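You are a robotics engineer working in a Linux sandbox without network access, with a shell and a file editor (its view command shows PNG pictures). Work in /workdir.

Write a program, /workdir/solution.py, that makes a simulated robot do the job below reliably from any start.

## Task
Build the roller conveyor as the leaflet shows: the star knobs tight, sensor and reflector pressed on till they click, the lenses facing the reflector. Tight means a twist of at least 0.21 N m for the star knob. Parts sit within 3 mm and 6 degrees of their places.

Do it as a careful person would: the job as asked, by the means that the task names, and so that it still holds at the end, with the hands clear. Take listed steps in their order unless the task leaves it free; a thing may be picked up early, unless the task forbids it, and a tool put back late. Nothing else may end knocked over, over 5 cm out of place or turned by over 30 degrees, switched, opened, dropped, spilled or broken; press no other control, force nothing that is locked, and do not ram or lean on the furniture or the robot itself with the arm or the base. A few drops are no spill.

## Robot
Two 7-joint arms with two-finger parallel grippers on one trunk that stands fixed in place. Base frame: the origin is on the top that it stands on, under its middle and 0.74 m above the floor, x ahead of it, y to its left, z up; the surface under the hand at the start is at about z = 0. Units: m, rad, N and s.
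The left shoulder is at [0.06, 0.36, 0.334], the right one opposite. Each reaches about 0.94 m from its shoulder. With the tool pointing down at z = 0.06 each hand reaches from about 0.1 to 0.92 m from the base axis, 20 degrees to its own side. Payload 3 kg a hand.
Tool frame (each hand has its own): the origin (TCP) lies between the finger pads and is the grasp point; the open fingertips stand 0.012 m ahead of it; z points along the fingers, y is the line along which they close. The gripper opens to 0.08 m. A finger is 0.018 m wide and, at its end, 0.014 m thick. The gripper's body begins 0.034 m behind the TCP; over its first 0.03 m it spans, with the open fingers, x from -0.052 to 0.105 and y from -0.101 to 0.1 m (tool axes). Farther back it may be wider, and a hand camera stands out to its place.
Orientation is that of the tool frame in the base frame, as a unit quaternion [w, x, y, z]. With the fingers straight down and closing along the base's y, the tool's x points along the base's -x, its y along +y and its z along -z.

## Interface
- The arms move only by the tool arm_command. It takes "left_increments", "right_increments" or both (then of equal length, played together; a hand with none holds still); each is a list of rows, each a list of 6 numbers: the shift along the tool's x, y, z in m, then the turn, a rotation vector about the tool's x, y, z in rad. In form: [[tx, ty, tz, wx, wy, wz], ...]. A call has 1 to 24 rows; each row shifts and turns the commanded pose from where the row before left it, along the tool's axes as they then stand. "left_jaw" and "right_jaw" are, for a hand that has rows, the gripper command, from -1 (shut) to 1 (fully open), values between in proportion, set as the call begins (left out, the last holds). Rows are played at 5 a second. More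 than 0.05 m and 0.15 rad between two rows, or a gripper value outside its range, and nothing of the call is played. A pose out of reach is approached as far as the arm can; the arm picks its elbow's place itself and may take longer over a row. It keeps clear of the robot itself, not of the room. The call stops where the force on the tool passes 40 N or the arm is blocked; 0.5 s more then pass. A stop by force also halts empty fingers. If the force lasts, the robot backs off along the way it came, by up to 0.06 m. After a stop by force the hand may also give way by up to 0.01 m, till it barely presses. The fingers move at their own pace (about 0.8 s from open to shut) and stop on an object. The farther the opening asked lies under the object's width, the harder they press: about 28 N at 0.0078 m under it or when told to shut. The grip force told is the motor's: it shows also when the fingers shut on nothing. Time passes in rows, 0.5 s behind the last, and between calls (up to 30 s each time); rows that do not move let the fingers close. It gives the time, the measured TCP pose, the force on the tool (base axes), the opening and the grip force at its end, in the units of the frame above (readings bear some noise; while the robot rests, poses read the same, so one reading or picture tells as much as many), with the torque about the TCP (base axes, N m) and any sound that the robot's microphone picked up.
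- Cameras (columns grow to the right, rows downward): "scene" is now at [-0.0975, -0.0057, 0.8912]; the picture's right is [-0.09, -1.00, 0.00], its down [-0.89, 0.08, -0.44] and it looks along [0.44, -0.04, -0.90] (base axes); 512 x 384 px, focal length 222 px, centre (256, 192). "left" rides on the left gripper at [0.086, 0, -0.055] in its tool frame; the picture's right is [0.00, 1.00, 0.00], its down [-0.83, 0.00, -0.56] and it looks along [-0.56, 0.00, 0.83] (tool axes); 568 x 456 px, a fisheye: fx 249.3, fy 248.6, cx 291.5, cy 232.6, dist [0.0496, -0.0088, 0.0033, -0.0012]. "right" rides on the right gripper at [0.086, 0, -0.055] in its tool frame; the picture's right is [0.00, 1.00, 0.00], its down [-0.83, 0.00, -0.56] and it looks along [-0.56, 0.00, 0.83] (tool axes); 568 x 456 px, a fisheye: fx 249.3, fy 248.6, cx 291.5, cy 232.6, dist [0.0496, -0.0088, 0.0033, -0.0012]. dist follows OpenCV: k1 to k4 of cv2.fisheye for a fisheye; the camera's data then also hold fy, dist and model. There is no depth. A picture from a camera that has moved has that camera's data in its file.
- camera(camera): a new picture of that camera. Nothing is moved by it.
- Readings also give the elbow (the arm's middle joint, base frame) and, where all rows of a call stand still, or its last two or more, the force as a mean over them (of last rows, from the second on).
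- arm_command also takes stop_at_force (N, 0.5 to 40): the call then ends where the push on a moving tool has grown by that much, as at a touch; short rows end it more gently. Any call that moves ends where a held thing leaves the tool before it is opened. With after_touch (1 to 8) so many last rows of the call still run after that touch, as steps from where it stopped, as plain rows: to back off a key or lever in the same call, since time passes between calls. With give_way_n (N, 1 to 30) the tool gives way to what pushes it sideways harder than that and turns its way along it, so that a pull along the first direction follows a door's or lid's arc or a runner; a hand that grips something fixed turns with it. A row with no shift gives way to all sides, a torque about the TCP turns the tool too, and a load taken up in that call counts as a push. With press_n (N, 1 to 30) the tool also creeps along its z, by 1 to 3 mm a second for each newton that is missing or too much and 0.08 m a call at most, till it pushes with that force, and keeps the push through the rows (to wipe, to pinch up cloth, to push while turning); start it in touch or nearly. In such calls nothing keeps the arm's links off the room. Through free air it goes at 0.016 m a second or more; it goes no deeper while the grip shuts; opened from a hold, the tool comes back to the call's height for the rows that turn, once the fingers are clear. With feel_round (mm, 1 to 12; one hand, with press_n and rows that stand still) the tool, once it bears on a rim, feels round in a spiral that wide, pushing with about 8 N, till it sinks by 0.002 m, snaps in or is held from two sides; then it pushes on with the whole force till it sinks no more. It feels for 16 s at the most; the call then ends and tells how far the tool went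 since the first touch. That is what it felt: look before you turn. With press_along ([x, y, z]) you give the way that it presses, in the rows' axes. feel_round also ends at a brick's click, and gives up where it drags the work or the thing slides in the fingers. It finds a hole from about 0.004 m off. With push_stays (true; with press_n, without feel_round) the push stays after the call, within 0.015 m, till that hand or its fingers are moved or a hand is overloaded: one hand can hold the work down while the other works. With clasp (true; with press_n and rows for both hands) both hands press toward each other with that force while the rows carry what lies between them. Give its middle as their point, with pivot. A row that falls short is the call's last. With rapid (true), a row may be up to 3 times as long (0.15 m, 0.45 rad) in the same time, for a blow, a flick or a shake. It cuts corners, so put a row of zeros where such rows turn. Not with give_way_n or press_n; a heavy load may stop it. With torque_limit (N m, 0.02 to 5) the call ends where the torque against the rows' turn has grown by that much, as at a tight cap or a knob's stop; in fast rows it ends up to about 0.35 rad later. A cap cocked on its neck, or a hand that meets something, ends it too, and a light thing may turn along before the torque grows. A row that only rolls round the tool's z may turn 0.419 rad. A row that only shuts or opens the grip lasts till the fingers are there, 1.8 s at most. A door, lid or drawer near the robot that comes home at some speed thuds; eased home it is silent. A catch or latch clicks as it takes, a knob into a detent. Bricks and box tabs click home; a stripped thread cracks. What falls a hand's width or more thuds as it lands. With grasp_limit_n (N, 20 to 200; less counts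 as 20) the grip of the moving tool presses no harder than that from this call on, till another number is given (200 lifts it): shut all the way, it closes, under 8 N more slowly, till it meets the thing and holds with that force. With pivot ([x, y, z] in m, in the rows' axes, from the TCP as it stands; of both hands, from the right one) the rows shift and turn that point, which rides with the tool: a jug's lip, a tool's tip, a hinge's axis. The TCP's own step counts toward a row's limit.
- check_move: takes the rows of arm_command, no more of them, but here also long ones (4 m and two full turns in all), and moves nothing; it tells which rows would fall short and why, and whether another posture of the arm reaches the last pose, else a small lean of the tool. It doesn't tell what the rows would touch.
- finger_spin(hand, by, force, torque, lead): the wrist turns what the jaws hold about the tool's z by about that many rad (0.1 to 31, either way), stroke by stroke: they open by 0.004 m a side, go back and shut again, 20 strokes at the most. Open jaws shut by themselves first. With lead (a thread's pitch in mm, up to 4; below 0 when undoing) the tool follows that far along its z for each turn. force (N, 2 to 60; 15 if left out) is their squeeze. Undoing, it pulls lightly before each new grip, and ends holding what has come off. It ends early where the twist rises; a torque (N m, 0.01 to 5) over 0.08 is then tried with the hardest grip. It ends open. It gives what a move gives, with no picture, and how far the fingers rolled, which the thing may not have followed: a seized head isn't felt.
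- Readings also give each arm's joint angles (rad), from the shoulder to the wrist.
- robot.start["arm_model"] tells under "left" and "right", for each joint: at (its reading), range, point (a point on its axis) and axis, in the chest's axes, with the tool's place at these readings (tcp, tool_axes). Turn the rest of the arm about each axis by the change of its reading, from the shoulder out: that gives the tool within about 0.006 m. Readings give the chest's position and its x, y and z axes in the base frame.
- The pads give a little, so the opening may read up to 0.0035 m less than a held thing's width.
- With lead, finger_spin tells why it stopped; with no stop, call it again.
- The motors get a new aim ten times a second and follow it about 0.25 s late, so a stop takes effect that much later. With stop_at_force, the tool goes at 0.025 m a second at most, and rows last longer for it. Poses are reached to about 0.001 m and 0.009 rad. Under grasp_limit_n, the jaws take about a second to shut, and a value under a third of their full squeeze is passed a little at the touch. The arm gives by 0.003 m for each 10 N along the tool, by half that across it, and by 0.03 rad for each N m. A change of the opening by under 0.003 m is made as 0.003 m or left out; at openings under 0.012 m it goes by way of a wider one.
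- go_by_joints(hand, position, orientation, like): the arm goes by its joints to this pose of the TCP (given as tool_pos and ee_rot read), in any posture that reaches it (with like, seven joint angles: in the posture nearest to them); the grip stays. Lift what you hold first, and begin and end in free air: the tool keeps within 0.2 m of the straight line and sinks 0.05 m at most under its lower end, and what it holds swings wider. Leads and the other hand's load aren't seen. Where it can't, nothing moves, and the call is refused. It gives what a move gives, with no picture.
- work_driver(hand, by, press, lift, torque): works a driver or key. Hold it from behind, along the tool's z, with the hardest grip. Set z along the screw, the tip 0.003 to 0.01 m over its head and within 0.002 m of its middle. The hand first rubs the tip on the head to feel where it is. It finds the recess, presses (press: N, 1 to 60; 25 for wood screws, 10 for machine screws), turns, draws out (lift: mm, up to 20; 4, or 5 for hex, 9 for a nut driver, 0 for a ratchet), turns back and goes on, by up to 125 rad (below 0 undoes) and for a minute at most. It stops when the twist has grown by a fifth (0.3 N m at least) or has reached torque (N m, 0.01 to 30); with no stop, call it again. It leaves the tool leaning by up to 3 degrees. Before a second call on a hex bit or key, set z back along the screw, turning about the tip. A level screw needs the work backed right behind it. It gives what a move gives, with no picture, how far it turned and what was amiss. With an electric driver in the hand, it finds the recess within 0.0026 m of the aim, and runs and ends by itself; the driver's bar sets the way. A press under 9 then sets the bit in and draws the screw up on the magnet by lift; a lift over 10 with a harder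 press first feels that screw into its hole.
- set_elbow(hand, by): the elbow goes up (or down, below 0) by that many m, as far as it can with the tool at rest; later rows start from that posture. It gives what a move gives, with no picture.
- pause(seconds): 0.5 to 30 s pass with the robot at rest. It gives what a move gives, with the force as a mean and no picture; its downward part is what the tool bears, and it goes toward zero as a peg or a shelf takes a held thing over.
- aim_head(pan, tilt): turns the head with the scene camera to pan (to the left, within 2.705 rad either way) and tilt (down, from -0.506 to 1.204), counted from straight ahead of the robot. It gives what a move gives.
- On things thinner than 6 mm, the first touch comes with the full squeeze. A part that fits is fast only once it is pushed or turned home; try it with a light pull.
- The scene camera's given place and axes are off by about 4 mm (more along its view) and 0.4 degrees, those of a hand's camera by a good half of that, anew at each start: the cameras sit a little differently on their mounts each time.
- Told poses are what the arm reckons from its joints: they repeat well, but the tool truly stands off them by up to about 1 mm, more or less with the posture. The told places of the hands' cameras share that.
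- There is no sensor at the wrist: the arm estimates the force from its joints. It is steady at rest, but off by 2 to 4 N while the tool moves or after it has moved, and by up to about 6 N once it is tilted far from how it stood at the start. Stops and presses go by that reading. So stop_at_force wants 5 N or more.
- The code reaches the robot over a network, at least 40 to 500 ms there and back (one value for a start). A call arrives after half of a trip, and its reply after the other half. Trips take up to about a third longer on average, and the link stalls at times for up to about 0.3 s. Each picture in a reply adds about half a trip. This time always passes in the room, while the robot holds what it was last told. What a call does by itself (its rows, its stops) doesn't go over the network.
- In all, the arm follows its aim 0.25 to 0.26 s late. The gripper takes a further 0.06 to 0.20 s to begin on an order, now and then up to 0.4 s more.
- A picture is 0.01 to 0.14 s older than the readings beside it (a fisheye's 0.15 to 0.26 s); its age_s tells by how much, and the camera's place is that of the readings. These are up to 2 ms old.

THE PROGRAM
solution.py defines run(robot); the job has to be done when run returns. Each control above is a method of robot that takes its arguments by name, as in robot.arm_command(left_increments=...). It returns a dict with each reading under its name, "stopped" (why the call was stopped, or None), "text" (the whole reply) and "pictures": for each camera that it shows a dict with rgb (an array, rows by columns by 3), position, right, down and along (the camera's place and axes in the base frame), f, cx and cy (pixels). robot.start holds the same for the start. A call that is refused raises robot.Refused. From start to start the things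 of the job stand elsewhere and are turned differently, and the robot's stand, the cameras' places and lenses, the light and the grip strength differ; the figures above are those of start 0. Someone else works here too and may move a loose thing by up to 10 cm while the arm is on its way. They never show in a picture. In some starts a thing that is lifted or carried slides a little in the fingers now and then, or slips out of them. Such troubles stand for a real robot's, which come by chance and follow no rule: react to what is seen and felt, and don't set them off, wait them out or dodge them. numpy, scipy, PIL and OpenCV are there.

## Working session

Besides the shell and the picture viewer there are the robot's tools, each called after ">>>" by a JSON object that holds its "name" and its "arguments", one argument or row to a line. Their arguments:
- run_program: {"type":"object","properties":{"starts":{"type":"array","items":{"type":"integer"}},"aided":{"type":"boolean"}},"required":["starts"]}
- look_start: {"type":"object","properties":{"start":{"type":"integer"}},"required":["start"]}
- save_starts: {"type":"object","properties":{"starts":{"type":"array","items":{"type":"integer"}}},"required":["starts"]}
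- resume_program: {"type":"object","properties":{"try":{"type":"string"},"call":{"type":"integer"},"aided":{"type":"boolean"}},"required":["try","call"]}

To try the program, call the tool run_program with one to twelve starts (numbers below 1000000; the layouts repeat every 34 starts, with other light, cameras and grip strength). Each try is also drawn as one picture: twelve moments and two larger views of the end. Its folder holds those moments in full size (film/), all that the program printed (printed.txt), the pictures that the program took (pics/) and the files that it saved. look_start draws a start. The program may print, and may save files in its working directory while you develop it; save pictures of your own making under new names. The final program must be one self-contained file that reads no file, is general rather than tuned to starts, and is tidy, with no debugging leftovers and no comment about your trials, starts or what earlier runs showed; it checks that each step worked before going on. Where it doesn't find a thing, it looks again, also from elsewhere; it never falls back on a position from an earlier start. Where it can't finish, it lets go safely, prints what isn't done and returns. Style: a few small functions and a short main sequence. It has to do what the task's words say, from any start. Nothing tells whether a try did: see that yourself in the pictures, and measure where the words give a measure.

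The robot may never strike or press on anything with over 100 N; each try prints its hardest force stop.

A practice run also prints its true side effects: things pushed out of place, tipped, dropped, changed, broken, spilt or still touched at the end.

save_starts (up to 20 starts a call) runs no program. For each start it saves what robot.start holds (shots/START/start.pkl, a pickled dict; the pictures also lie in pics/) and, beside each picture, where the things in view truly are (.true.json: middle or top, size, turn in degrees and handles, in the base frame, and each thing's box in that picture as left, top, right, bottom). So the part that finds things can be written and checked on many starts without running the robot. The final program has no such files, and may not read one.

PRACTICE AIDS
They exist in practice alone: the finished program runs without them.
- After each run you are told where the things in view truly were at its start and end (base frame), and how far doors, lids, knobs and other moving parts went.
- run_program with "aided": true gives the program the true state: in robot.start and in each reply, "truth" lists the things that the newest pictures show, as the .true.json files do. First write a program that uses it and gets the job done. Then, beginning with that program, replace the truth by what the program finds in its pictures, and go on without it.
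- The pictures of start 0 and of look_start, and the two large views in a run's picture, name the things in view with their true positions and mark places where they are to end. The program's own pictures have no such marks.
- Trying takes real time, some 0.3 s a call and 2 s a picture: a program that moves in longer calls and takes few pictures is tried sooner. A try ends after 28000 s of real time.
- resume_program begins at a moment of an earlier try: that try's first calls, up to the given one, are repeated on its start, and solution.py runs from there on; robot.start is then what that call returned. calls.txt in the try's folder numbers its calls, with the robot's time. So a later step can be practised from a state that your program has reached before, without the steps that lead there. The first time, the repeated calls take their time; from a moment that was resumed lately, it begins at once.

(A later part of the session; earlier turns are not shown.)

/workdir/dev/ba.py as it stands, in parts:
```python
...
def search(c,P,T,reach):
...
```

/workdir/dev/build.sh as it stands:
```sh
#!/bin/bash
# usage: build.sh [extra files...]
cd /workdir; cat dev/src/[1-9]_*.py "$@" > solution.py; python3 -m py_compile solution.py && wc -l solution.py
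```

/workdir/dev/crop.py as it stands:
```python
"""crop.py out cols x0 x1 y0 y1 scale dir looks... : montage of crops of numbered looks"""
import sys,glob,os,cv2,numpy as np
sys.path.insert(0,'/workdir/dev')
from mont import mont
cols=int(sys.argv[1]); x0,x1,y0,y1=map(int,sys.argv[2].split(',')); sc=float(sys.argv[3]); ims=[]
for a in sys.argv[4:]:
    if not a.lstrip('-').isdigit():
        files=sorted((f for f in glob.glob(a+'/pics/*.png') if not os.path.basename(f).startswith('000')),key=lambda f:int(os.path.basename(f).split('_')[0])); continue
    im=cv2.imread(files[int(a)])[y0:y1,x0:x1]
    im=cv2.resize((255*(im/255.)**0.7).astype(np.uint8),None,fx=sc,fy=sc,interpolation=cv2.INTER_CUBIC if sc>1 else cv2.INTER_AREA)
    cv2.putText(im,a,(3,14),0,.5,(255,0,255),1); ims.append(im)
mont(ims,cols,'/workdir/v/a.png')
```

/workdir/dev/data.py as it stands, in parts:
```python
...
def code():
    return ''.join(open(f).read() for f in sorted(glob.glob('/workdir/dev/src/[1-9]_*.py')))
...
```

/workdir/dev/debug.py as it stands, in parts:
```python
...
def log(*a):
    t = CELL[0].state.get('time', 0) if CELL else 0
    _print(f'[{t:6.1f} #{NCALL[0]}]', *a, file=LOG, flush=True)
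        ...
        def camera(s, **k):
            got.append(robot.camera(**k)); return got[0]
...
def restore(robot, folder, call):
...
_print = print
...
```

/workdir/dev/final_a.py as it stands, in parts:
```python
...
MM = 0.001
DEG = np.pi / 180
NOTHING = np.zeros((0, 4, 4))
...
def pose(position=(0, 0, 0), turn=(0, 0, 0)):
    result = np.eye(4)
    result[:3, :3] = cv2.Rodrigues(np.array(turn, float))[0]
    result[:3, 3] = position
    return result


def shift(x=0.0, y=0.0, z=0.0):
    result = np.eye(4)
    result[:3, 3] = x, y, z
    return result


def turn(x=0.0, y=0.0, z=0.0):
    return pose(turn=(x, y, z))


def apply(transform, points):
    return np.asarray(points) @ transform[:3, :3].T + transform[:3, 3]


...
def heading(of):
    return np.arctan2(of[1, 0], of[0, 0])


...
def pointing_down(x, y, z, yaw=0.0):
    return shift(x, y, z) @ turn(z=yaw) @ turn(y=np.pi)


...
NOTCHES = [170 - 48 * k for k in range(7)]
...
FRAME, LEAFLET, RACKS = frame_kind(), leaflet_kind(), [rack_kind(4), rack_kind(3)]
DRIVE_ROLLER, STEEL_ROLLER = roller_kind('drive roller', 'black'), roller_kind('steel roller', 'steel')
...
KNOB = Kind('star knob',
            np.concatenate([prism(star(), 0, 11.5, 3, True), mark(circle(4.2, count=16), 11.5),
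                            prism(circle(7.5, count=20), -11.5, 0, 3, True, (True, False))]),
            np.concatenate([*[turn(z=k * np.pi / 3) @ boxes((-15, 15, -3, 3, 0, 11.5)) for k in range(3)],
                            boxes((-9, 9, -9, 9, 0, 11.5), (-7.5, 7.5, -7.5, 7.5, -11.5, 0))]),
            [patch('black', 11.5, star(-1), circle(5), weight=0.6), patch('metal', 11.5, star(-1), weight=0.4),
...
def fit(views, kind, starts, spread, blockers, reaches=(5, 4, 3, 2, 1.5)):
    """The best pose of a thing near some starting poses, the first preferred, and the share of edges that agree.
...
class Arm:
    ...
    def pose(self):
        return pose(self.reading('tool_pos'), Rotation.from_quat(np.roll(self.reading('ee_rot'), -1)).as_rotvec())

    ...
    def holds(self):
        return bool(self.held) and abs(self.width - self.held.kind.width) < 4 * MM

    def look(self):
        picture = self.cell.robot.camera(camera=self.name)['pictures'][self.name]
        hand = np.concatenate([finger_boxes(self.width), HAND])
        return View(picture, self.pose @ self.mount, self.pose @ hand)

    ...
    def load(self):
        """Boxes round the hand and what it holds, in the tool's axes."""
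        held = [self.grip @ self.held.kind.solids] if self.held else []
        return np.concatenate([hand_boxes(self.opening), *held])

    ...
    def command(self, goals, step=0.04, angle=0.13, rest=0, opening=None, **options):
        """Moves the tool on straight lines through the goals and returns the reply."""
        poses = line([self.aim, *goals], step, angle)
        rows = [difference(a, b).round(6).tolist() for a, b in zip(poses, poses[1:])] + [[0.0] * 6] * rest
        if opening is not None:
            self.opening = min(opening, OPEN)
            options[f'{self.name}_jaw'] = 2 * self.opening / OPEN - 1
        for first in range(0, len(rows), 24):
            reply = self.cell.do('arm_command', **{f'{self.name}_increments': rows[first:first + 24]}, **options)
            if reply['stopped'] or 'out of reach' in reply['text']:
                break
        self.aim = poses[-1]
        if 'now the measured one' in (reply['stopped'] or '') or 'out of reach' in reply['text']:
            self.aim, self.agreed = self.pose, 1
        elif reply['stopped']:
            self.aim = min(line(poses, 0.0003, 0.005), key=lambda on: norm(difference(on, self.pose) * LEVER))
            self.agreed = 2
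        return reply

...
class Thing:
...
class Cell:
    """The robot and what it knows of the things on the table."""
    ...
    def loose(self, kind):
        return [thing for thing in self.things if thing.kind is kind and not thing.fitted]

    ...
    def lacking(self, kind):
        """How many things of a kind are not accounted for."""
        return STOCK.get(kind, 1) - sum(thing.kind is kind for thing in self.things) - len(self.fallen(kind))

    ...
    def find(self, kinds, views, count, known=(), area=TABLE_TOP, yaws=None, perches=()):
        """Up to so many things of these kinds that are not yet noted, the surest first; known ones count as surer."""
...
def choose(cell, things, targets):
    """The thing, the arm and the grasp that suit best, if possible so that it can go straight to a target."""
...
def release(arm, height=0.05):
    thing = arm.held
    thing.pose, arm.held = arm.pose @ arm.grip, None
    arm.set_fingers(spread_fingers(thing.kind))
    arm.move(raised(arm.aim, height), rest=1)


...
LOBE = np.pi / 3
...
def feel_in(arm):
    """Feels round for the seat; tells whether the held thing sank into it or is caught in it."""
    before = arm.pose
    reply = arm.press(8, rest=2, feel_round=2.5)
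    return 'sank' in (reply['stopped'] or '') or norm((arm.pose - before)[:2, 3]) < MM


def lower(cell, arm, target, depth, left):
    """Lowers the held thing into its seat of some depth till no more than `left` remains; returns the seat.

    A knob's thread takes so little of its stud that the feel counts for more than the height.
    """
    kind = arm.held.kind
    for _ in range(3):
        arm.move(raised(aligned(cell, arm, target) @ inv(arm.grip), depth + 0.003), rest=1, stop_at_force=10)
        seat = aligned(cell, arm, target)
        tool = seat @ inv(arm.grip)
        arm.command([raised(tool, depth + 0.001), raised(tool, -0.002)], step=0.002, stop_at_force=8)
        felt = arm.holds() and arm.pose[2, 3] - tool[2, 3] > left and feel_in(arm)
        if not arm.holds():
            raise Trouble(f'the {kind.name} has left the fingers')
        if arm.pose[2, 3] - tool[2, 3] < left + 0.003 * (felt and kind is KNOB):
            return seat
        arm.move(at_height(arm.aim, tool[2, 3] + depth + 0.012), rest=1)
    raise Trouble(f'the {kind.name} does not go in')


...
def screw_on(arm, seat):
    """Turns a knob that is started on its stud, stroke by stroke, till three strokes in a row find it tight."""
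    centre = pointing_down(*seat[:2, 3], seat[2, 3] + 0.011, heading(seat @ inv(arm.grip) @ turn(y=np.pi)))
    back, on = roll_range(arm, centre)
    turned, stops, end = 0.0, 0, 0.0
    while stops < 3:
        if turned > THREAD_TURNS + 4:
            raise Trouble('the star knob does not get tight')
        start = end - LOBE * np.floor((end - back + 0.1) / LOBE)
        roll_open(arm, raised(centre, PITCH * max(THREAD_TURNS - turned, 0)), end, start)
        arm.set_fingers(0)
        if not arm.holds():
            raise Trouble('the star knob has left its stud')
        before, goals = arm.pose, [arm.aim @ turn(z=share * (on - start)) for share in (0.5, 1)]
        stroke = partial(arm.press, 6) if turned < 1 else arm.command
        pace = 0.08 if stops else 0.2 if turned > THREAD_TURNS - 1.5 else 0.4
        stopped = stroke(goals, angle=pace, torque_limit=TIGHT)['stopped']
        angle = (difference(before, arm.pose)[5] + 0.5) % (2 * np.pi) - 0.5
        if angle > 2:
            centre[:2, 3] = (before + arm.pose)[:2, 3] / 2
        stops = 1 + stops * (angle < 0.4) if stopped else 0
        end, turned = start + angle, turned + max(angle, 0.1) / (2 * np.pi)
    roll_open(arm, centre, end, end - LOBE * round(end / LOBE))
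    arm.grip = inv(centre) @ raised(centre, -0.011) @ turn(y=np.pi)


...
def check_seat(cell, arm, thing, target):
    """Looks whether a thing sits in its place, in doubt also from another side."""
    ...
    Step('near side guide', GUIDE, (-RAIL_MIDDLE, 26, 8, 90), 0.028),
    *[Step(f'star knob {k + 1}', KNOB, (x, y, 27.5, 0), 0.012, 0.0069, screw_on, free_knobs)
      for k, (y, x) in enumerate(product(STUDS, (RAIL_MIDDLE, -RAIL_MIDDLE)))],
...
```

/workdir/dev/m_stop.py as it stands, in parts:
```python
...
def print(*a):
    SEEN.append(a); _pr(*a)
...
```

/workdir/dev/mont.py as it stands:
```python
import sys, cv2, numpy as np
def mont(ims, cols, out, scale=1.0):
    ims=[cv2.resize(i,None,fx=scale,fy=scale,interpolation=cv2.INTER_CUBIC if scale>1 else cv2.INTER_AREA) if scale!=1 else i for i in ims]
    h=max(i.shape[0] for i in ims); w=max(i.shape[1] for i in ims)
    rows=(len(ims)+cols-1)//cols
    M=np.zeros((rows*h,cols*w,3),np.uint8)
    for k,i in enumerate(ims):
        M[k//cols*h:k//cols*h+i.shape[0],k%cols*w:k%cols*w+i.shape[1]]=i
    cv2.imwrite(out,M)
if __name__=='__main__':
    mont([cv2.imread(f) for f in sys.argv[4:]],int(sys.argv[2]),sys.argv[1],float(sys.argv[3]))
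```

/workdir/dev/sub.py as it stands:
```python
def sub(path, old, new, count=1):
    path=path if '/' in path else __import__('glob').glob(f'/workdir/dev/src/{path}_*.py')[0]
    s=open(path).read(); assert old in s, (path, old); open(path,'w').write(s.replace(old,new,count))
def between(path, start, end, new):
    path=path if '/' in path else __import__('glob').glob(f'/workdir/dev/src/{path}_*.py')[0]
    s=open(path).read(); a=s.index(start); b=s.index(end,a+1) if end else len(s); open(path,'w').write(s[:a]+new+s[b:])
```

```bash
cd /workdir; grep -n "STEP star knob 3" runs/040_start341/log.txt; awk '/STEP star knob 3/{f=1} f' runs/040_start341/log.txt | grep -v "fit\|look\|check" | sed -n '8,26p' | sed -E 's/arm_command/cmd/; s/ +/ /g; s/stopped in row ([0-9]+) \([a-z]+ hand\): /STOP\1 /' | cut -c1-190; cat > dev/kstat.py <<'E'
import glob,re,sys,numpy as np
rows=[]
for f in sorted(sum((glob.glob(f'/workdir/runs/{r}_*/log.txt') for r in sys.argv[1:]),[])):
    L=open(f).read().split('\n'); step=None
    for i,l in enumerate(L):
        if 'STEP' in l: step=l.split('STEP ')[1]
        if step and 'knob' in step and "{'stop_at_force': 8}" in l and 'fit frame' in L[i-1]:
            num=lambda l:[float(x) for x in re.findall(r'\} \[([^\]]*)\]',l)[0].split()]
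            seq=[m for m in L[i:i+16] if 'arm_command' in m]
            felt='feel_round' in seq[1]
            err=[m for m in L[i-3:i] if 'ERR' in m]
            w=[float(re.search(r' w ([0-9.]+)',m)[1]) for m in seq if '_jaw\': -1.0' in m]
            st=[m for m in seq if 'torque_limit' in m]
            rows.append((f.split('/')[-2],step[-1],num(l)[2],felt,num(seq[1])[2] if felt else 0,[num(m)[2] for m in st[:3]],w[:3],err[0].split('ERR')[1] if err else ''))
for r in rows: print(*r)
E
python3 dev/kstat.py 033 034 038 040 > /tmp/k.txt; wc -l /tmp/k.txt; grep -c True /tmp/k.txt; grep False /tmp/k.txt | sort -k3 -n | awk 'NR%8==1' | cut -c1-150;  grep False /tmp/k.txt | sort -k3 -n | tail -6 | cut -c1-150; echo; grep True /tmp/k.txt | sort -k3 -n | cut -c1-150 | awk 'NR%3==1'
```

```text
505:[ 734.0 #390] STEP star knob 3
[ 758.5 #401] go_by_joints right 0 {} [278.1 248.7 200. ] F [-1.6 0.1 -0.8] T 0.02 w 0.0365 {'like': array([ 0.29, 0.83, 1.15, 1.77, -0.84, 1.13, -1.08]), 'off': 0.02}
[ 760.5 #403] go_by_joints right 0 {} [321.8 142.4 199.7] F [-0.1 1.8 -0.4] T 0.0 w 0.0365 {'like': array([ 0.01, 0.5 , 1.13, 2.11, -0.59, 0.89, -1.31]), 'off': 0.01}
[ 773.7 #408] go_by_joints right 0 {} [277.2 248.6 199.6] F [0.8 0.8 0.2] T -0.09 w 0.0365 {'like': array([ 0.46, 0.64, 0.89, 1.79, -0.58, 1. , -2.09]), 'off': 0.0}
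[ 775.7 #410] go_by_joints right 0 {} [277.4 248.6 200.1] F [-0.4 1.1 -1.5] T 0.04 w 0.0365 {'like': array([ 0.71, 0.51, 0.58, 1.81, -0.34, 0.92, -2.23]), 'off': 0.02}
[ 778.0 #412] go_by_joints right 0 {} [321.4 142. 199.8] F [-0.8 2.1 0.1] T -0.17 w 0.0365 {'like': array([ 0.13, 0.4 , 0.99, 2.13, -0.45, 0.84, -2.27]), 'off': 0.0}
[ 780.2 #414] go_by_joints right 0 {} [277.6 248.4 199.5] F [-0.2 -0.5 0.6] T -0.14 w 0.0365 {'like': array([ 0.27, 0.87, 1.19, 1.76, -0.89, 1.16, -1.93]), 'off': 0.03}
[ 805.5 #419] go_by_joints right 0 {} [277.5 247.9 199.5] F [ 0.9 0.1 -0.3] T -0.02 w 0.0365 {'like': array([ 0.47, 0.63, 0.88, 1.79, -0.57, 1. , 0.87]), 'off': 0.04}
[ 807.5 #421] go_by_joints right 0 {} [277.6 248.2 199.4] F [-0.6 1.5 0.3] T -0.04 w 0.0365 {'like': array([ 0.73, 0.5 , 0.56, 1.81, -0.33, 0.92, 0.73]), 'off': 0.01}
[ 809.9 #423] go_by_joints right 0 {} [322. 142. 199.9] F [0.5 3.2 0.8] T 0.07 w 0.0365 {'like': array([ 0.12, 0.41, 1.01, 2.12, -0.47, 0.85, 0.7 ]), 'off': 0.03}
[ 812.2 #425] go_by_joints right 0 {} [277.7 248.3 200.2] F [1.8 0.8 0.5] T 0.02 w 0.0365 {'like': array([ 0.26, 0.88, 1.2 , 1.76, -0.9 , 1.16, 1.04]), 'off': 0.06}
[ 837.0 #429] go_by_joints right 0 {} [278.2 248.2 199.8] F [-1.6 1.1 0.1] T -0.08 w 0.0365 {'like': array([ 0.47, 0.63, 0.88, 1.79, -0.57, 0.99, -1.22]), 'off': 0.01}
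[ 838.9 #431] go_by_joints right 0 {} [277.8 248.3 199.4] F [ 0.1 0.2 -0.6] T 0.02 w 0.0365 {'like': array([ 0.29, 0.83, 1.15, 1.77, -0.84, 1.13, -1.08]), 'off': 0.02}
[ 840.9 #433] go_by_joints right 0 {} [321.6 141.8 199.8] F [0. 3.1 0.2] T -0.07 w 0.0365 {'like': array([ 0.01, 0.5 , 1.13, 2.11, -0.59, 0.89, -1.31]), 'off': 0.01}
[ 843.0 #435] go_by_joints right 0 {} [321.7 142.2 200.3] F [-0.1 1.4 -1.2] T 0.03 w 0.0365 {'like': array([ 0.34, 0.31, 0.77, 2.14, -0.3 , 0.8 , -1.5 ]), 'off': 0.0}
[ 868.0 #440] cmd right 5 {} [380.4 -0.4 199.6] F [-0.1 2.6 -0.7] T -0.05 w 0.0365 
[ 872.2 #441] go_by_joints right 0 {} [ 360.7 -719.9 380. ] F [1.4 1. 0.7] T -0.02 w 0.0365 {'like': array([-0.95, -0.27, 0.07, 2.24, 0.02, 1.17, -0.19]), 'off': 0.07}
[ 874.5 #443] cmd right 2 {} [ 359.7 -719.9 379.7] F [1.4 0.8 0.8] T -0.05 w 0.0365 
[ 878.8 #445] cmd left 15 {} [348.1 268.1 84.9] F [-1.1 -0.2 1.7] T 0.05 w 0.0365 
[ 881.9 #447] cmd left 2 {'stop_at_force': 12} [349. 268.8 46.9] F [1.5 0.8 3.1] T -0.04 w 0.0365 
151 /tmp/k.txt
42
034_start138 1 101.5 False 0 [102.4, 102.0, 97.9] [0.0276, 0.0276, 0.0278]  [-0.4  1.  -2.7] yaw 0.2 tilt 0.4/1
034_start138 4 102.8 False 0 [103.4, 101.1, 102.8] [0.0276, 0.0276, 0.0296]  [-0.8  0.1 -0.8] yaw 0.1 tilt 0.2/0
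033_start112 1 103.0 False 0 [103.7, 100.0, 100.0] [0.0275, 0.0275, 0.0275]  [-0.1  0.1 -0.7] yaw -0.2 tilt 0.4/1
038_start189 1 103.0 False 0 [103.0, 101.4, 99.9] [0.0274, 0.0274, 0.0274]  [ 0.4  1.4 -0.7] yaw 0.2 tilt 0.0/1
033_start126 1 103.3 False 0 [104.8, 102.0, 101.3] [0.0273, 0.0273, 0.0273]  [ 0.8 -1.2 -0. ] yaw -0.0 tilt 0.3/0
038_start181 1 103.3 False 0 [104.2, 102.2, 102.2] [0.0274, 0.0274, 0.0274]  [-1.2 -1.  -0.1] yaw -0.5 tilt 0.5/1
033_start127 2 103.6 False 0 [104.1, 100.5, 100.2] [0.0273, 0.0273, 0.0273]  [-0.4 -0.1 -0.4] yaw 0.1 tilt 0.2/0
033_start127 3 103.8 False 0 [104.2, 101.9, 100.4] [0.0273, 0.0273, 0.0273]  [-0.2  0.8  0.2] yaw -0.3 tilt 0.2/1
040_start341 2 103.9 False 0 [104.5, 102.3, 102.2] [0.0274, 0.0275, 0.0275]  [-0.2  0.1  0.8] yaw 0.2 tilt 0.1/0
033_start128 3 104.3 False 0 [105.7, 102.3, 101.1] [0.028, 0.028, 0.0275]  [-1.4  1.6  0.2] yaw 2.1 tilt 0.1/1
040_start346 3 106.6 False 0 [104.1, 100.9, 100.5] [0.0276, 0.0276, 0.0276]  [ 0.4 -0.6  0.2] yaw -0.2 tilt 0.4/0
038_start181 3 107.4 False 0 [103.8, 103.6, 99.9] [0.0274, 0.0274, 0.0274]  [ 1.3 -0.  -0.1] yaw -0.8 tilt 0.8/1
034_start142 4 110.8 False 0 [103.9, 101.6, 101.6] [0.0276, 0.0276, 0.0276]  [-0.1 -1.4  0.1] yaw 4.2 tilt 0.3/1
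034_start144 4 112.5 False 0 [104.9, 101.9, 101.6] [0.0273, 0.0275, 0.0275]  [ 0.3  0.6 -1.2] yaw -0.2 tilt 0.2/1
038_start186 3 112.3 False 0 [103.5, 101.2, 101.1] [0.0275, 0.0275, 0.0275]  [-0.2  0.3 -0.9] yaw 1.1 tilt 0.2/1
034_start144 4 112.5 False 0 [104.9, 101.9, 101.6] [0.0273, 0.0275, 0.0275]  [ 0.3  0.6 -1.2] yaw -0.2 tilt 0.2/1
038_start191 2 112.8 False 0 [105.1, 101.0, 100.6] [0.0274, 0.0275, 0.0275]  [-0.3 -0.2 -0.6] yaw -0.2 tilt 0.2/1
033_start112 3 113.5 False 0 [103.7, 100.4, 100.5] [0.0275, 0.0275, 0.0275]  [ 0.4  0.7 -0.2] yaw 0.0 tilt 0.0/0
033_start125 4 113.8 False 0 [103.9, 101.5, 100.2] [0.0274, 0.0274, 0.0274]  [ 0.1 -0.3  1.1] yaw 0.3 tilt 0.7/2
040_start351 2 114.7 False 0 [106.5, 102.6, 105.0] [0.0274, 0.0276, 0.0274]  [0.4 0.  0.4] yaw 0.1 tilt 0.1/0

038_start156 4 103.0 True 102.9 [102.2, 99.3, 98.7] [0.0285, 0.0282, 0.0276]  [ 0.3  0.1 -1.3] yaw -0.7 tilt 0.1/0
033_start109 2 105.5 True 102.8 [102.4, 102.1, 101.4] [0.0277, 0.0277, 0.0277]  [ 0.2  0.5 -1.1] yaw 0.3 tilt 0.5/0
033_start129 3 105.6 True 102.5 [103.2, 100.8, 101.4] [0.0275, 0.0275, 0.0275]  [ 0.  -0.9 -0.9] yaw -0.4 tilt 0.1/1
034_start136 1 105.8 True 103.0 [102.5, 100.1, 100.3] [0.0277, 0.0277, 0.0281]  [-0.7 -0.6 -0.6] yaw 0.2 tilt 0.2/0
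033_start109 1 106.0 True 103.5 [103.0, 102.1, 100.9] [0.0277, 0.0277, 0.0277]  [ 0.2  0.3 -0.7] yaw 0.1 tilt 0.2/1
040_start346 1 106.1 True 103.4 [102.9, 100.7, 99.2] [0.0276, 0.0276, 0.0276]  [-1.4  0.3  1.6] yaw 0.0 tilt 0.2/1
034_start138 2 106.5 True 103.7 [102.8, 102.4, 101.3] [0.0276, 0.0276, 0.0276]  [1.4 0.4 0.1] yaw -0.1 tilt 0.2/0
034_start145 3 107.0 True 103.8 [103.3, 99.3, 98.7] [0.0274, 0.0274, 0.0274]  [ 1.7 -1.1  1.8] yaw 0.2 tilt 0.2/0
034_start144 3 108.6 True 105.4 [104.4, 100.9, 100.3] [0.0273, 0.0275, 0.0275]  [ 1.2 -2.6  1.7] yaw -0.4 tilt 0.3/0
034_start144 1 109.4 True 105.9 [104.5, 101.5, 101.9] [0.0275, 0.0275, 0.0275]  [0.8 0.1 2.1] yaw -0.1 tilt 0.3/1
038_start192 3 110.2 True 107.2 [104.5, 101.4, 102.2] [0.0275, 0.0277, 0.0275]  [-0.8 -0.4  1.8] yaw 0.5 tilt 0.1/1
034_start154 4 111.2 True 111.2 [103.5, 101.5, 100.5] [0.03, 0.03, 0.03]  [ 0.1  0.  -0.1] yaw 0.7 tilt 0.3/1
034_start144 1 111.6 True 111.6 [] []  [-2.1 -2.4  5.2] yaw 0.3 tilt 0.0/1
038_start202 3 114.5 True 111.8 [102.5, 98.5, 98.1] [0.0274, 0.0276, 0.0276]  [-0.1 -0.8 -0.8] yaw 0.1 tilt 0.1/0
```

```bash
cd /workdir; awk '/STEP star knob 3/{f=1} f' runs/040_start341/log.txt | grep -A16 "fit frame" | tail -17 | sed -E 's/arm_command/cmd/; s/ +/ /g; s/stopped in row ([0-9]+) \([a-z]+ hand\): /STOP\1 /' | cut -c1-170; python3 dev/crop.py 2 200,380,230,360 3.4 runs/039_start341 82 83
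```

```text
[ 921.0 #472] fit frame [85] [ 0.48 0.01 -0.17][ 0.08 0.05 -0.04] 0.59 
[ 924.0 #473] cmd left 10 {'stop_at_force': 8} [483.6 -50.6 103.6] F [ 0.4 0.5 -3.3] T 0.22 w 0.0275 STOP7 the force on the tool changed by as much as was asked 
[ 925.4 #474] cmd left 1 {'left_jaw': 0.0} [483.8 -51.1 105.5] F [ 0.5 -1.3 0.9] T 0.37 w 0.0397 
[ 927.3 #475] cmd left 5 {} [484.3 -50.5 106.9] F [ 0.2 -1.7 1.4] T 0.18 w 0.0397 
[ 928.7 #476] cmd left 1 {'left_jaw': -1.0} [483.9 -50.2 106.6] F [-1.3 -0.1 1.6] T 0.22 w 0.0274 
[ 932.4 #477] cmd left 12 {'press_n': 6, 'torque_limit': 0.38} [482.7 -50.7 105.8] F [-7.4 1.3 5. ] T -0.01 w 0.0274 
[ 934.1 #478] cmd left 1 {'left_jaw': 0.0} [482.7 -50.6 105.8] F [-0.5 -0.5 2.3] T 0.03 w 0.0403 
[ 937.5 #479] cmd left 13 {} [484.5 -50.5 103.4] F [0.3 0.1 2.4] T 0.04 w 0.0403 
[ 938.8 #480] cmd left 1 {'left_jaw': -1.0} [483.6 -50.1 102.8] F [-1.2 1.5 2.9] T 0.06 w 0.0275 
[ 942.5 #481] cmd left 12 {'press_n': 6, 'torque_limit': 0.38} [482.6 -50.6 102.2] F [-5.9 3.6 5.4] T 0.04 w 0.0275 
[ 944.2 #482] cmd left 1 {'left_jaw': 0.0} [482.6 -50.6 102.1] F [0.5 0.3 1.5] T 0.08 w 0.0397 
[ 947.6 #483] cmd left 13 {} [485.6 -50.6 103.3] F [-0.2 -0.7 3.6] T 0.06 w 0.0397 
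[ 949.1 #484] cmd left 1 {'left_jaw': -1.0} [483.8 -49.7 102.9] F [-5.1 3.1 4.6] T 0.04 w 0.0275 
[ 953.1 #485] cmd left 12 {'torque_limit': 0.38} [482.6 -50.4 102.1] F [-7.7 2.6 1.1] T 0.1 w 0.0275 
[ 954.8 #486] cmd left 1 {'left_jaw': 0.0} [482.6 -50.4 102.1] F [ 0.9 -0.2 1.3] T 0.1 w 0.0397 
[ 958.2 #487] cmd left 13 {} [486.2 -49.8 104.3] F [-0.7 1.1 0.9] T -0.14 w 0.0397 
[ 959.5 #488] cmd left 1 {'left_jaw': -1.0} [484.2 -49.1 103.8] F [-6.3 4.4 1.5] T 0.07 w 0.0274 
```

View /workdir/v/a.png

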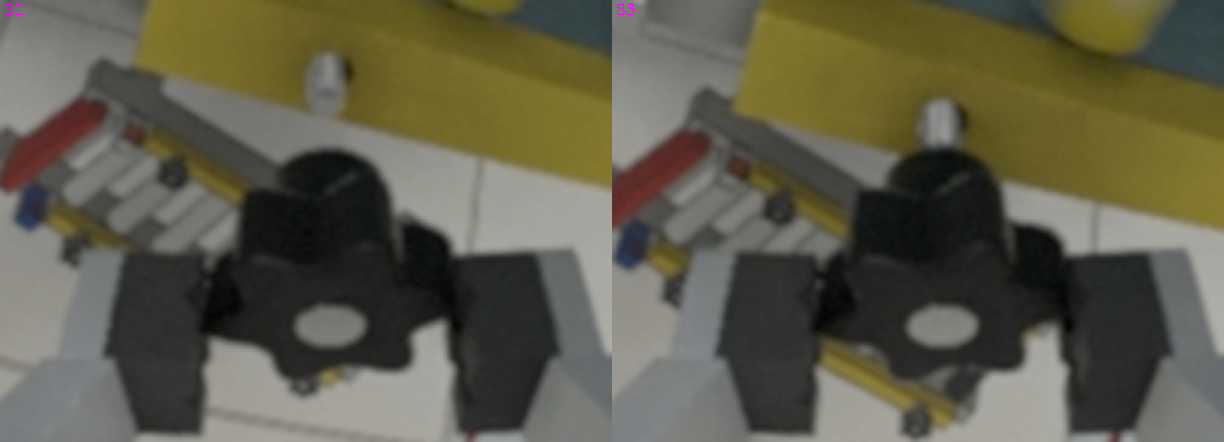

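```bash
cd /workdir; cat > dev/raw.py <<'E'
"""views of a run without logs, with the mounts of another run of the same start"""
from data import *
import os, cv2
def raw(d, mounts, g, idx, widths):
    S=pickle.load(open('/workdir/shots/0/start.pkl','rb'))
    files=sorted((f for f in glob.glob(d+'/pics/*.json') if not os.path.basename(f).startswith('000')),key=lambda f:int(os.path.basename(f).split('_')[0]))
    V={}
    for i,w in zip(idx,widths):
        p=json.load(open(files[i])); p['rgb']=cv2.imread(files[i][:-4]+'png')[:,:,::-1].copy()
        side='left' if 'left' in files[i] else 'right'
        t0=g['pose'](S[side+'_tool_pos'],g['Rotation'].from_quat(np.roll(S[side+'_ee_rot'],-1)).as_rotvec())
        tool=g['told_camera'](p)@np.linalg.inv(np.linalg.inv(t0)@g['told_camera'](S['pictures'][side]))
        v=g['View'](p,tool@mounts[side=='right'],tool@np.concatenate([g['finger_boxes'](w),g['HAND']])); v.tool=tool; V[i]=v
    return V
E
cat > /tmp/t2.py <<'E'
from raw import *
exec(code()); np.set_printoptions(precision=1,suppress=True)
st=pickle.load(open('/workdir/runs/040_start341/state.pkl','rb'))
F=next(t[2] for t in st['things'] if t[0]=='frame')
V=raw('/workdir/runs/039_start341',st['mounts'],globals(),[79,80,81,82,83],[.036,.036,.03,.03,.03])
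sh=lambda P:(P[:3,3]*1e3, Rotation.from_matrix(P[:3,:3]).as_rotvec()/DEG)
for i in (79,80):
    p,s=fit([V[i]],KNOB,[shift(.349,.266,.0115)@turn(z=a*DEG) for a in range(0,60,10)],(2,2,.5,.5,.5,5),NOTHING); print(i,*sh(V[i].tool@turn(y=np.pi)),'knob',*sh(p),round(s,2))
for i in (81,82,83):
    v=V[i]; print(i,'tool',*sh(v.tool@turn(y=np.pi)))
    res=[]
    for z in (10,14,17):
      for a in range(-30,30,10):
        g=shift(z=z*MM)@turn(y=np.pi)@turn(z=a*DEG)
        p,s=fit([v],KNOB,[v.tool@g],(3,1,3,3,3,5),NOTHING); res.append((s,p))
    for s,p in sorted(res,key=lambda r:-r[0])[:2]: print('   in hand',*sh(inv(v.tool@turn(y=np.pi))@p),round(s,2),'world',*sh(p))
    if i>81:
        f,s=fit([v],FRAME,[F],(1.5,1.5,.7,.15,.15,.25),NOTHING); print('   stud top',apply(f,(.076,-.094,.028))*1e3,round(s,2))
E
PYTHONPATH=dev:$PYTHONPATH python3 /tmp/t2.py
```

```text
79 [348.8 265.4  89.4] [  0.1  -0.1 101. ] knob [348.9 266.1  11.4] [-0.  -0.  19.8] 0.63
80 [348.9 266.2  46.7] [  0.1  -0.1 100.6] knob [348.9 266.5  11.4] [-0.3 -0.  21.7] 0.32
81 tool [349.1 266.7  78.2] [ -0.1   0.2 100.2]
   in hand [  0.    0.1 -16.5] [ -0.6   1.8 -18. ] 0.5 world [349.  266.7  61.8] [-2.   0.9 82.1]
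   in hand [ -0.    0.2 -16.4] [ -0.5   1.7 -17.7] 0.5 world [349.  266.6  61.8] [-1.9  0.9 82.4]
82 tool [481.8 -51.9 132.6] [ 0.2  0.1 19.9]
   in hand [  0.3   0.2 -16.8] [ -0.4   2.5 -18.8] 0.5 world [482.  -51.6 115.8] [-0.7  2.5  1.1]
   in hand [  0.3   0.1 -16.8] [ -0.5   2.4 -18.9] 0.49 world [482.  -51.7 115.9] [-0.8  2.3  0.9]
   stud top [483.  -51.1  89.2] 0.33
83 tool [482.1 -51.8 120.9] [ 0.2  0.1 19.9]
   in hand [  0.4   0.3 -17. ] [ -0.3   3.2 -18.8] 0.52 world [482.4 -51.4 103.9] [-0.7  3.2  1.1]
   in hand [  0.4   0.2 -16.9] [ -0.3   3.2 -19.1] 0.5 world [482.3 -51.4 104. ] [-0.7  3.3  0.8]
   stud top [483.2 -50.9  89.5] 0.27
```

```bash
cd /workdir; cat > dev/m_peek.py <<'E'

def run(robot):
    s = robot.start
    _print({k: s[k] for k in s if k.startswith('left_') and 'joint' not in k and 'elbow' not in k}, s.get('stopped'))
    r = robot.camera(camera='left')
    tr = r.get('truth'); tr = tr.get('things', tr) if isinstance(tr, dict) else tr
    _print([(t['centre'], t['yaw'], t['tilt']) for t in tr if t['name'] == 'star knob'])
E
dev/build.sh dev/debug.py dev/m_peek.py
```

```text
1952 solution.py
```

>>> {"name": "resume_program", "arguments": {
  "try": "runs/039_start341",
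  "call": 469,
  "aided": true
}}

```text
start 341: the program ran to its end; ended at 943 s after 1 calls; force stops 0; side effects: rt knob2 is still touched; picture: runs/041_start341/film.png
truly, at the start (base frame, m): drive roller middle [0.429, 0.39, 0.02], turned -81.0 degrees; steel roller middle [0.384, 0.383, 0.02], turned -81.0 degrees; steel roller middle [0.474, 0.398, 0.02], turned -81.0 degrees; steel roller middle [0.52, 0.405, 0.02], turned -81.0 degrees; steel roller middle [0.345, -0.265, 0.02], turned -96.0 degrees; steel roller middle [0.39, -0.27, 0.02], turned -96.0 degrees; steel roller middle [0.436, -0.275, 0.02], turned -96.0 degrees; side guide middle [0.198, 0.117, 0.008], turned -85.0 degrees; side guide middle [0.265, 0.043, 0.008], turned -91.0 degrees; end stop middle [0.12, -0.177, 0.023], turned -15.0 degrees; star knob middle [0.234, 0.355, 0.012], turned -80.0 degrees; star knob middle [0.212, -0.1, 0.012], turned -79.0 degrees; star knob middle [0.349, 0.266, 0.012], turned -100.0 degrees; star knob middle [0.224, -0.162, 0.012], turned -56.0 degrees; light sensor middle [0.192, -0.267, 0.018], turned -126.0 degrees; reflector middle [0.306, 0.388, 0.018], turned -80.0 degrees
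truly, at the end (base frame, m): drive roller middle [0.407, 0.213, 0.052], turned 0.0 degrees; steel roller middle [0.407, 0.165, 0.052], turned 180.0 degrees; steel roller middle [0.407, 0.117, 0.052], turned 0.0 degrees; steel roller middle [0.408, 0.069, 0.052], turned 0.0 degrees; steel roller middle [0.407, -0.075, 0.052], turned 0.0 degrees; steel roller middle [0.408, -0.027, 0.052], turned 0.0 degrees; steel roller middle [0.406, 0.021, 0.052], turned -180.0 degrees; side guide middle [0.483, 0.07, 0.068], turned -90.0 degrees; side guide middle [0.33, 0.068, 0.068], turned -90.0 degrees; end stop middle [0.12, -0.177, 0.023], turned -15.0 degrees; star knob middle [0.234, 0.355, 0.012], turned -80.0 degrees; star knob middle [0.483, 0.189, 0.087], turned -102.0 degrees; star knob middle [0.481, -0.052, 0.097], turned -179.0 degrees; star knob middle [0.331, 0.189, 0.087], turned 23.0 degrees; light sensor middle [0.192, -0.267, 0.018], turned -126.0 degrees; reflector middle [0.306, 0.388, 0.018], turned -80.0 degrees
{'left_tool_pos': [0.4823, -0.0516, 0.1133], 'left_ee_rot': [-0.001, -0.174, 0.985, 0.002], 'left_force': [0.5, -1.0, 1.3], 'left_ft_torque': [0.09, 0.14, 0.27], 'left_width': 0.0302, 'left_finger_force': 27.5} stopped in row 8 (left hand): the force on the tool changed by as much as was asked; the commanded pose now lies on the row's line, as far along as the tool got
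[([0.234, 0.355, 0.012], -80.0, 0), ([0.483, 0.189, 0.087], -102.0, 0), ([0.481, -0.052, 0.097], -179.0, 0), ([0.331, 0.189, 0.087], 23.0, 0)]
```

```bash
cd /workdir; python3 - <<'E'
import glob,re,collections,numpy as np
C=collections.defaultdict(list)
for f in sorted(glob.glob('runs/0[234]*/log.txt')):
    L=open(f).read().split('\n'); step=''
    for i,l in enumerate(L):
        if 'STEP' in l: step=l.split('STEP ')[1]
        if 'feel_round' in l and 'arm_command' in L[i-1] and int(f[5:8])>=29:
            num=lambda l:np.array([float(x) for x in re.findall(r'\} \[([^\]]*)\]',l)[0].split()])
            t=lambda l:float(l[1:].split('#')[0])
            msg=re.sub(r'[-0-9.]+','N',l.split(' w ')[1][7:])[:150]
            d=num(l)-num(L[i-1])
            C[re.sub(r' \d','',step),msg].append((round(np.hypot(*d[:2]),1),round(d[2],1),round(t(l)-t(L[i-1]))))
for k,v in sorted(C.items()): print(k,len(v),str(v[:12]).replace('np.float64','').replace('(','').replace(')','').replace(', ',' ') if 'knob' in k[0] or 'guide' in k[0] else '')
E
```

```text
('end stop', " {'the left tool went since the first touch': [N, N, N]}") 1 
('end stop', "stopped in row N (left hand): it sank and bears again, or is held from two sides; the commanded pose is now the measured one {'the left tool went sinc") 2 
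('far side guide', " {'the left tool went since the first touch': [N, N, N]}") 4 [0.5 -2.6 17 2.8 -2.3 17 0.3 -1.6 17 1.8 0.0 17]
('far side guide', " {'the right tool went since the first touch': [N, N, N]}") 6 [1.7 -0.9 17 2.6 -0.8 17 1.3 -0.6 17 1.7 -0.6 17 1.6 -0.6 17 2.3 -0.3 17]
('far side guide', "stopped in row N (left hand): it sank and bears again, or is held from two sides; the commanded pose is now the measured one {'the left tool went sinc") 15 [3.7 -25.4 7 2.3 -9.1 7 2.7 -7.6 6 3.2 -3.3 14 2.5 -3.5 16 3.3 -3.1 12 1.9 -0.3 6 1.1 -7.8 3 1.1 -7.9 3 2.0 -8.0 4 4.5 -8.0 7 3.1 -8.0 7]
('far side guide', "stopped in row N (right hand): it sank and bears again, or is held from two sides; the commanded pose is now the measured one {'the right tool went si") 14 [1.0 -24.8 4 1.6 -24.6 5 2.5 -25.1 5 0.2 -12.5 3 2.6 -24.2 8 3.5 -24.8 6 0.7 -25.0 7 1.9 -25.1 4 1.5 -16.0 6 3.2 -24.8 5 3.1 -24.8 5 2.6 -25.1 5]
('far side guide', "{'the right tool went since the first touch': [N, N, N]}") 1 [1.1 -24.6 19]
('light sensor', "stopped in row N (left hand): it sank and bears again, or is held from two sides; the commanded pose is now the measured one {'the left tool went sinc") 7 
('light sensor', "stopped in row N (right hand): it sank and bears again, or is held from two sides; the commanded pose is now the measured one {'the right tool went si") 5 
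('light sensor', "topped in row N (left hand): it sank and bears again, or is held from two sides; the commanded pose is now the measured one {'the left tool went since") 1 
('near side guide', " {'the right tool went since the first touch': [N, N, N]}") 2 [2.5 -1.7 17 2.0 -0.1 17]
('near side guide', "stopped in row N (left hand): it sank and bears again, or is held from two sides; the commanded pose is now the measured one {'the left tool went sinc") 3 [2.1 -7.7 5 3.1 -25.3 6 2.2 -24.2 8]
('near side guide', "stopped in row N (right hand): it sank and bears again, or is held from two sides; the commanded pose is now the measured one {'the right tool went si") 31 [1.1 -25.4 6 4.0 -25.2 6 1.0 -13.0 4 1.5 -25.7 6 2.4 -24.9 6 2.9 -25.2 5 2.2 -25.0 6 0.9 -9.6 4 0.9 -25.2 5 1.6 -23.2 4 1.6 -25.3 6 0.6 -25.5 6]
('near side guide', "topped in row N (left hand): it sank and bears again, or is held from two sides; the commanded pose is now the measured one {'the left tool went since") 1 [1.9 -17.8 5]
('reflector', "stopped in row N (left hand): it sank and bears again, or is held from two sides; the commanded pose is now the measured one {'the left tool went sinc") 11 
('reflector', "stopped in row N (right hand): it sank and bears again, or is held from two sides; the commanded pose is now the measured one {'the right tool went si") 4 
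('reflector', "topped in row N (left hand): it sank and bears again, or is held from two sides; the commanded pose is now the measured one {'the left tool went since") 1 
('star knob', " {'the left tool went since the first touch': [N, N, N]}") 1 [0.2 -0.5 17]
('star knob', " {'the right tool went since the first touch': [N, N, N]}") 5 [0.5 -0.2 17 0.2 -1.0 17 1.9 -0.1 18 1.8 0.0 17 1.8 0.2 18]
('star knob', "stopped in row N (left hand): it sank and bears again, or is held from two sides; the commanded pose is now the measured one {'the left tool went sinc") 39 [0.0 0.0 6 0.0 -0.2 14 0.4 -0.2 7 0.0 0.0 4 0.0 0.0 5 0.0 0.0 5 2.1 -2.7 6 0.0 0.0 6 0.1 -0.1 13 0.0 -0.1 6 2.1 -2.7 7 2.0 -2.9 8]
('star knob', "stopped in row N (right hand): it sank and bears again, or is held from two sides; the commanded pose is now the measured one {'the right tool went si") 34 [0.0 0.0 4 0.1 0.0 4 0.0 -0.1 5 0.1 0.0 6 0.0 0.0 5 0.0 0.0 6 1.0 -2.3 7 0.1 0.0 5 0.0 0.0 5 0.0 -0.1 12 1.5 -2.7 11 2.4 -3.2 8]
('star knob', "topped in row N (right hand): it sank and bears again, or is held from two sides; the commanded pose is now the measured one {'the right tool went sin") 2 [0.1 -0.1 4 0.0 -0.1 5]
('steel roller', "stopped in row N (left hand): it sank and bears again, or is held from two sides; the commanded pose is now the measured one {'the left tool went sinc") 2 
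('steel roller', "stopped in row N (right hand): it sank and bears again, or is held from two sides; the commanded pose is now the measured one {'the right tool went si") 2 
('steel roller', "{'the right tool went since the first touch': [N, N, N]}") 1 
```

```bash
cd /workdir; cat > /tmp/e3.py <<'E'
from sub import *
sub('7',"A knob's thread takes so little of its stud that the feel counts for more than the height.","A knob takes so little of its stud before it is turned that it also has to be felt to be on.")
sub('7','''        felt = arm.holds() and arm.pose[2, 3] - tool[2, 3] > left and feel_in(arm)
''','''        felt = arm.holds() and (kind is KNOB or arm.pose[2, 3] - tool[2, 3] > left) and feel_in(arm)
''')
sub('7',"if arm.pose[2, 3] - tool[2, 3] < left + 0.003 * (felt and kind is KNOB):","if arm.pose[2, 3] - tool[2, 3] < left and (felt or kind is not KNOB):")
sub('8',"0.012, 0.0069, screw_on","0.012, 0.01, screw_on")
sub('7','''    centre = pointing_down(*seat[:2, 3], seat[2, 3] + 0.011, heading(seat @ inv(arm.grip) @ turn(y=np.pi)))
''','''    lobes = round(heading(inv(arm.grip) @ turn(y=np.pi)) / LOBE)
    centre = pointing_down(*seat[:2, 3], seat[2, 3] + 0.011, heading(seat) + lobes * LOBE)
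''')
E
PYTHONPATH=dev:$PYTHONPATH python3 /tmp/e3.py
cat > dev/m_k.py <<'E'

def run(robot):
    try:
        c = restore(robot, '040_start341', 473); arm = c.arms[0]
        arm.grip = inv(turn(z=18.8 * DEG) @ pointing_down(0, 0, 0.017)); arm.opening = arm.width
        seat = shift(.4823, -.0516, .0875) @ turn(z=heading(arm.pose @ arm.grip))
        _print('felt', feel_in(arm), arm.pose[:3, 3], arm.width)
        arm.look(); _print([(t['centre'], t['yaw'], t['tilt']) for t in SHOTS[-1]['truth'] if t['name'] == 'star knob'])
        thing = arm.held
        screw_on(arm, seat); release(arm); check_seat(c, arm, thing, seat); _print('ok')
    except Exception:
        _print(traceback.format_exc()[-600:])
E
dev/build.sh dev/debug.py dev/m_k.py; python3 - <<'E'
d='/workdir/runs/039_start351'
L=[l.split() for l in open(d+'/calls.txt')]
cams=[l for l in L if l[3]=='camera']
import glob,os,json
files=sorted((f for f in glob.glob(d+'/pics/*.json') if not os.path.basename(f).startswith('000')),key=lambda f:int(os.path.basename(f).split('_')[0]))
for i in range(36,72): print(i,cams[i][1],os.path.basename(files[i]).split('_')[1][0],[round(x*1000) for x in json.load(open(files[i]))['position']],end='|')
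E
```

```text
1958 solution.py
36 223.8 r [361, -242, 112]|37 228.3 r [361, -243, 130]|38 235.6 r [320, 119, 140]|39 237.0 r [320, 120, 128]|40 242.4 r [320, 120, 160]|41 251.9 r [381, -351, 364]|42 255.1 r [422, -30, 324]|43 263.7 l [381, 290, 365]|44 267.1 l [421, -30, 325]|45 270.2 l [399, 144, 403]|46 305.4 l [292, 420, 364]|47 308.8 l [332, 99, 324]|48 317.9 r [292, -221, 364]|49 321.3 r [332, 100, 324]|50 324.3 r [399, 142, 402]|51 360.1 r [322, -280, 364]|52 363.2 r [362, 39, 324]|53 375.0 l [321, 360, 364]|54 378.4 l [361, 39, 324]|55 381.4 l [400, 144, 403]|56 416.2 l [600, 483, 129]|57 419.2 l [538, 565, 129]|58 423.2 l [538, 401, 129]|59 437.1 l [577, 393, 145]|60 439.5 l [581, 392, 110]|61 444.0 l [582, 395, 130]|62 448.8 l [318, 73, 140]|63 450.3 l [320, 73, 128]|64 455.0 l [320, 73, 161]|65 460.2 l [602, 573, 141]|66 462.6 l [601, 574, 111]|67 467.1 l [601, 573, 129]|68 471.7 l [320, 24, 140]|69 473.2 l [320, 24, 127]|70 478.6 l [320, 25, 162]|71 482.2 l [399, 143, 402]|
```

>>> {"name": "resume_program", "arguments": {
  "try": "runs/039_start341",
  "call": 469,
  "aided": true
}}

```text
start 341: the program ran to its end; ended at 1072 s after 56 calls; force stops 0; side effects: none; picture: runs/042_start341/film.png
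truly, at the start (base frame, m): drive roller middle [0.429, 0.39, 0.02], turned -81.0 degrees; steel roller middle [0.384, 0.383, 0.02], turned -81.0 degrees; steel roller middle [0.474, 0.398, 0.02], turned -81.0 degrees; steel roller middle [0.52, 0.405, 0.02], turned -81.0 degrees; steel roller middle [0.345, -0.265, 0.02], turned -96.0 degrees; steel roller middle [0.39, -0.27, 0.02], turned -96.0 degrees; steel roller middle [0.436, -0.275, 0.02], turned -96.0 degrees; side guide middle [0.198, 0.117, 0.008], turned -85.0 degrees; side guide middle [0.265, 0.043, 0.008], turned -91.0 degrees; end stop middle [0.12, -0.177, 0.023], turned -15.0 degrees; star knob middle [0.234, 0.355, 0.012], turned -80.0 degrees; star knob middle [0.212, -0.1, 0.012], turned -79.0 degrees; star knob middle [0.349, 0.266, 0.012], turned -100.0 degrees; star knob middle [0.224, -0.162, 0.012], turned -56.0 degrees; light sensor middle [0.192, -0.267, 0.018], turned -126.0 degrees; reflector middle [0.306, 0.388, 0.018], turned -80.0 degrees
truly, at the end (base frame, m): drive roller middle [0.407, 0.213, 0.052], turned 0.0 degrees; steel roller middle [0.407, 0.165, 0.052], turned 180.0 degrees; steel roller middle [0.407, 0.117, 0.052], turned 0.0 degrees; steel roller middle [0.408, 0.069, 0.052], turned 0.0 degrees; steel roller middle [0.407, -0.075, 0.052], turned 0.0 degrees; steel roller middle [0.408, -0.027, 0.052], turned 0.0 degrees; steel roller middle [0.406, 0.021, 0.052], turned -180.0 degrees; side guide middle [0.483, 0.07, 0.068], turned -90.0 degrees; side guide middle [0.33, 0.068, 0.068], turned -90.0 degrees; end stop middle [0.12, -0.177, 0.023], turned -15.0 degrees; star knob middle [0.234, 0.355, 0.012], turned -80.0 degrees; star knob middle [0.483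, 0.189, 0.087], turned -102.0 degrees; star knob middle [0.483, -0.051, 0.087], turned 140.0 degrees; star knob middle [0.331, 0.189, 0.087], turned 23.0 degrees; light sensor middle [0.192, -0.267, 0.018], turned -126.0 degrees; reflector middle [0.306, 0.388, 0.018], turned -80.0 degrees
felt True [ 0.48 -0.05  0.11] 0.0302
[([0.234, 0.355, 0.012], -80.0, 0), ([0.483, 0.189, 0.087], -102.0, 0), ([0.483, -0.051, 0.093], -179.0, 0), ([0.331, 0.189, 0.087], 23.0, 0)]
ok
```

```bash
cd /workdir; cat > /tmp/t3.py <<'E'
from raw import *
import types
exec(code()); np.set_printoptions(precision=1,suppress=True)
st=pickle.load(open('/workdir/runs/040_start351/state.pkl','rb'))
V=raw('/workdir/runs/039_start351',st['mounts'],globals(),range(60),[.08]*11+[.031]*49)
R=types.SimpleNamespace(start=pickle.load(open('/workdir/shots/11/start.pkl','rb')))
for group,fitted in (([0,1,5,6],0),([41,42,43,44],5),([46,47,48,49],5),([51,52,53,54],5)):
    c=Cell(R); c.frame=Thing(FRAME,next(t[2] for t in st['things'] if t[0]=='frame'),True)
    c.leaflet=Thing(LEAFLET,next(t[2] for t in st['things'] if t[0]=='leaflet')); c.things=[c.frame,c.leaflet]
    c.things+=[Thing(STEEL_ROLLER if k else DRIVE_ROLLER,c.frame.pose@shift(0,NOTCHES[k]*MM,-.0085),True) for k in range(fitted)]
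    views=[V[i] for i in group]; print(group)
    for kind in [*RACKS,DRIVE_ROLLER,STEEL_ROLLER]:
        if c.lacking(kind):
            f=c.find([kind],views,c.lacking(kind)); c.things+=f
            print('  ',kind.name,[(t.pose[:3,3]*1e3,round(heading(t.pose)/DEG)) for t in f])
    far=[t for t in c.loose(STEEL_ROLLER) if t.pose[0,3]>.55]
    if far: print('   choose',choose(c,far,[]) is not None)
E
PYTHONPATH=dev:$PYTHONPATH python3 /tmp/t3.py | sed 's/array//g'; grep "find rack\|find steel" runs/040_start351/log.txt | head -3 | cut -c1-420; python3 dev/crop.py 3 0,568,0,456 0.75 runs/039_start351 5 43 46
```

```text
[0, 1, 5, 6]
   rack [(([545.7, 476.9,  10.5]), 98)]
   rack [(([ 392.7, -149.9,    9.6]), 100)]
   drive roller [(([522. , 470. ,  21.9]), 98)]
   steel roller [(([567.4, 476.5,  21.2]), 97), (([478.2, 467.3,  18.1]), 98), (([ 441.2, -142.8,   17.1]), 100), (([ 347.4, -159. ,   17.7]), 100), (([ 392. , -150.4,   16.5]), 100), (([611.3, 481.8,  19.1]), 92)]
   choose True
[41, 42, 43, 44]
   rack [(([546.3, 477.2,  10.4]), 98)]
   rack [(([ 392.5, -150.4,    8.9]), 100)]
   steel roller [(([568.7, 479.2,  19.7]), 98), (([611.3, 483. ,  19.2]), 94)]
   choose True
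[46, 47, 48, 49]
   rack [(([546. , 476.7,  10.6]), 98)]
   rack [(([ 392.9, -150.2,    8.9]), 100)]
   steel roller [(([568.3, 478.2,  20.6]), 98), (([605.2, 481.5,  20.4]), 104)]
   choose False
[51, 52, 53, 54]
   rack [(([546. , 477.1,  10.6]), 98)]
   rack [(([ 392.8, -149.8,    8.9]), 100)]
   steel roller [(([569.4, 481.3,  18.9]), 98), (([613.4, 483.3,  21.1]), 96)]
   choose True
[  56.9 #45] find rack [0, 1, 5, 6] ['[544.98 477.52  11.14][ 0.01 -0.14 98.39]']
[  56.9 #45] find rack [0, 1, 5, 6] ['[ 392.86 -148.49   10.8 ][-0.09 -0.01 99.87]']
[  56.9 #45] find steel roller [0, 1, 5, 6] ['[566.68 477.07  21.67][-0.14  0.12 97.66]', '[477.43 466.8   19.  ][ 0.07 -0.06 97.45]', '[612.01 483.66  21.93][-0.15  0.13 97.17]', '[ 441.45 -140.93   18.29][ -0.05   0.04 100.18]', '[ 392.43 -149.18   18.37][-0.13  0.11 99.35]', '[ 347.53 -157.1    18.18][-0.07  0.06 99.66]']
```

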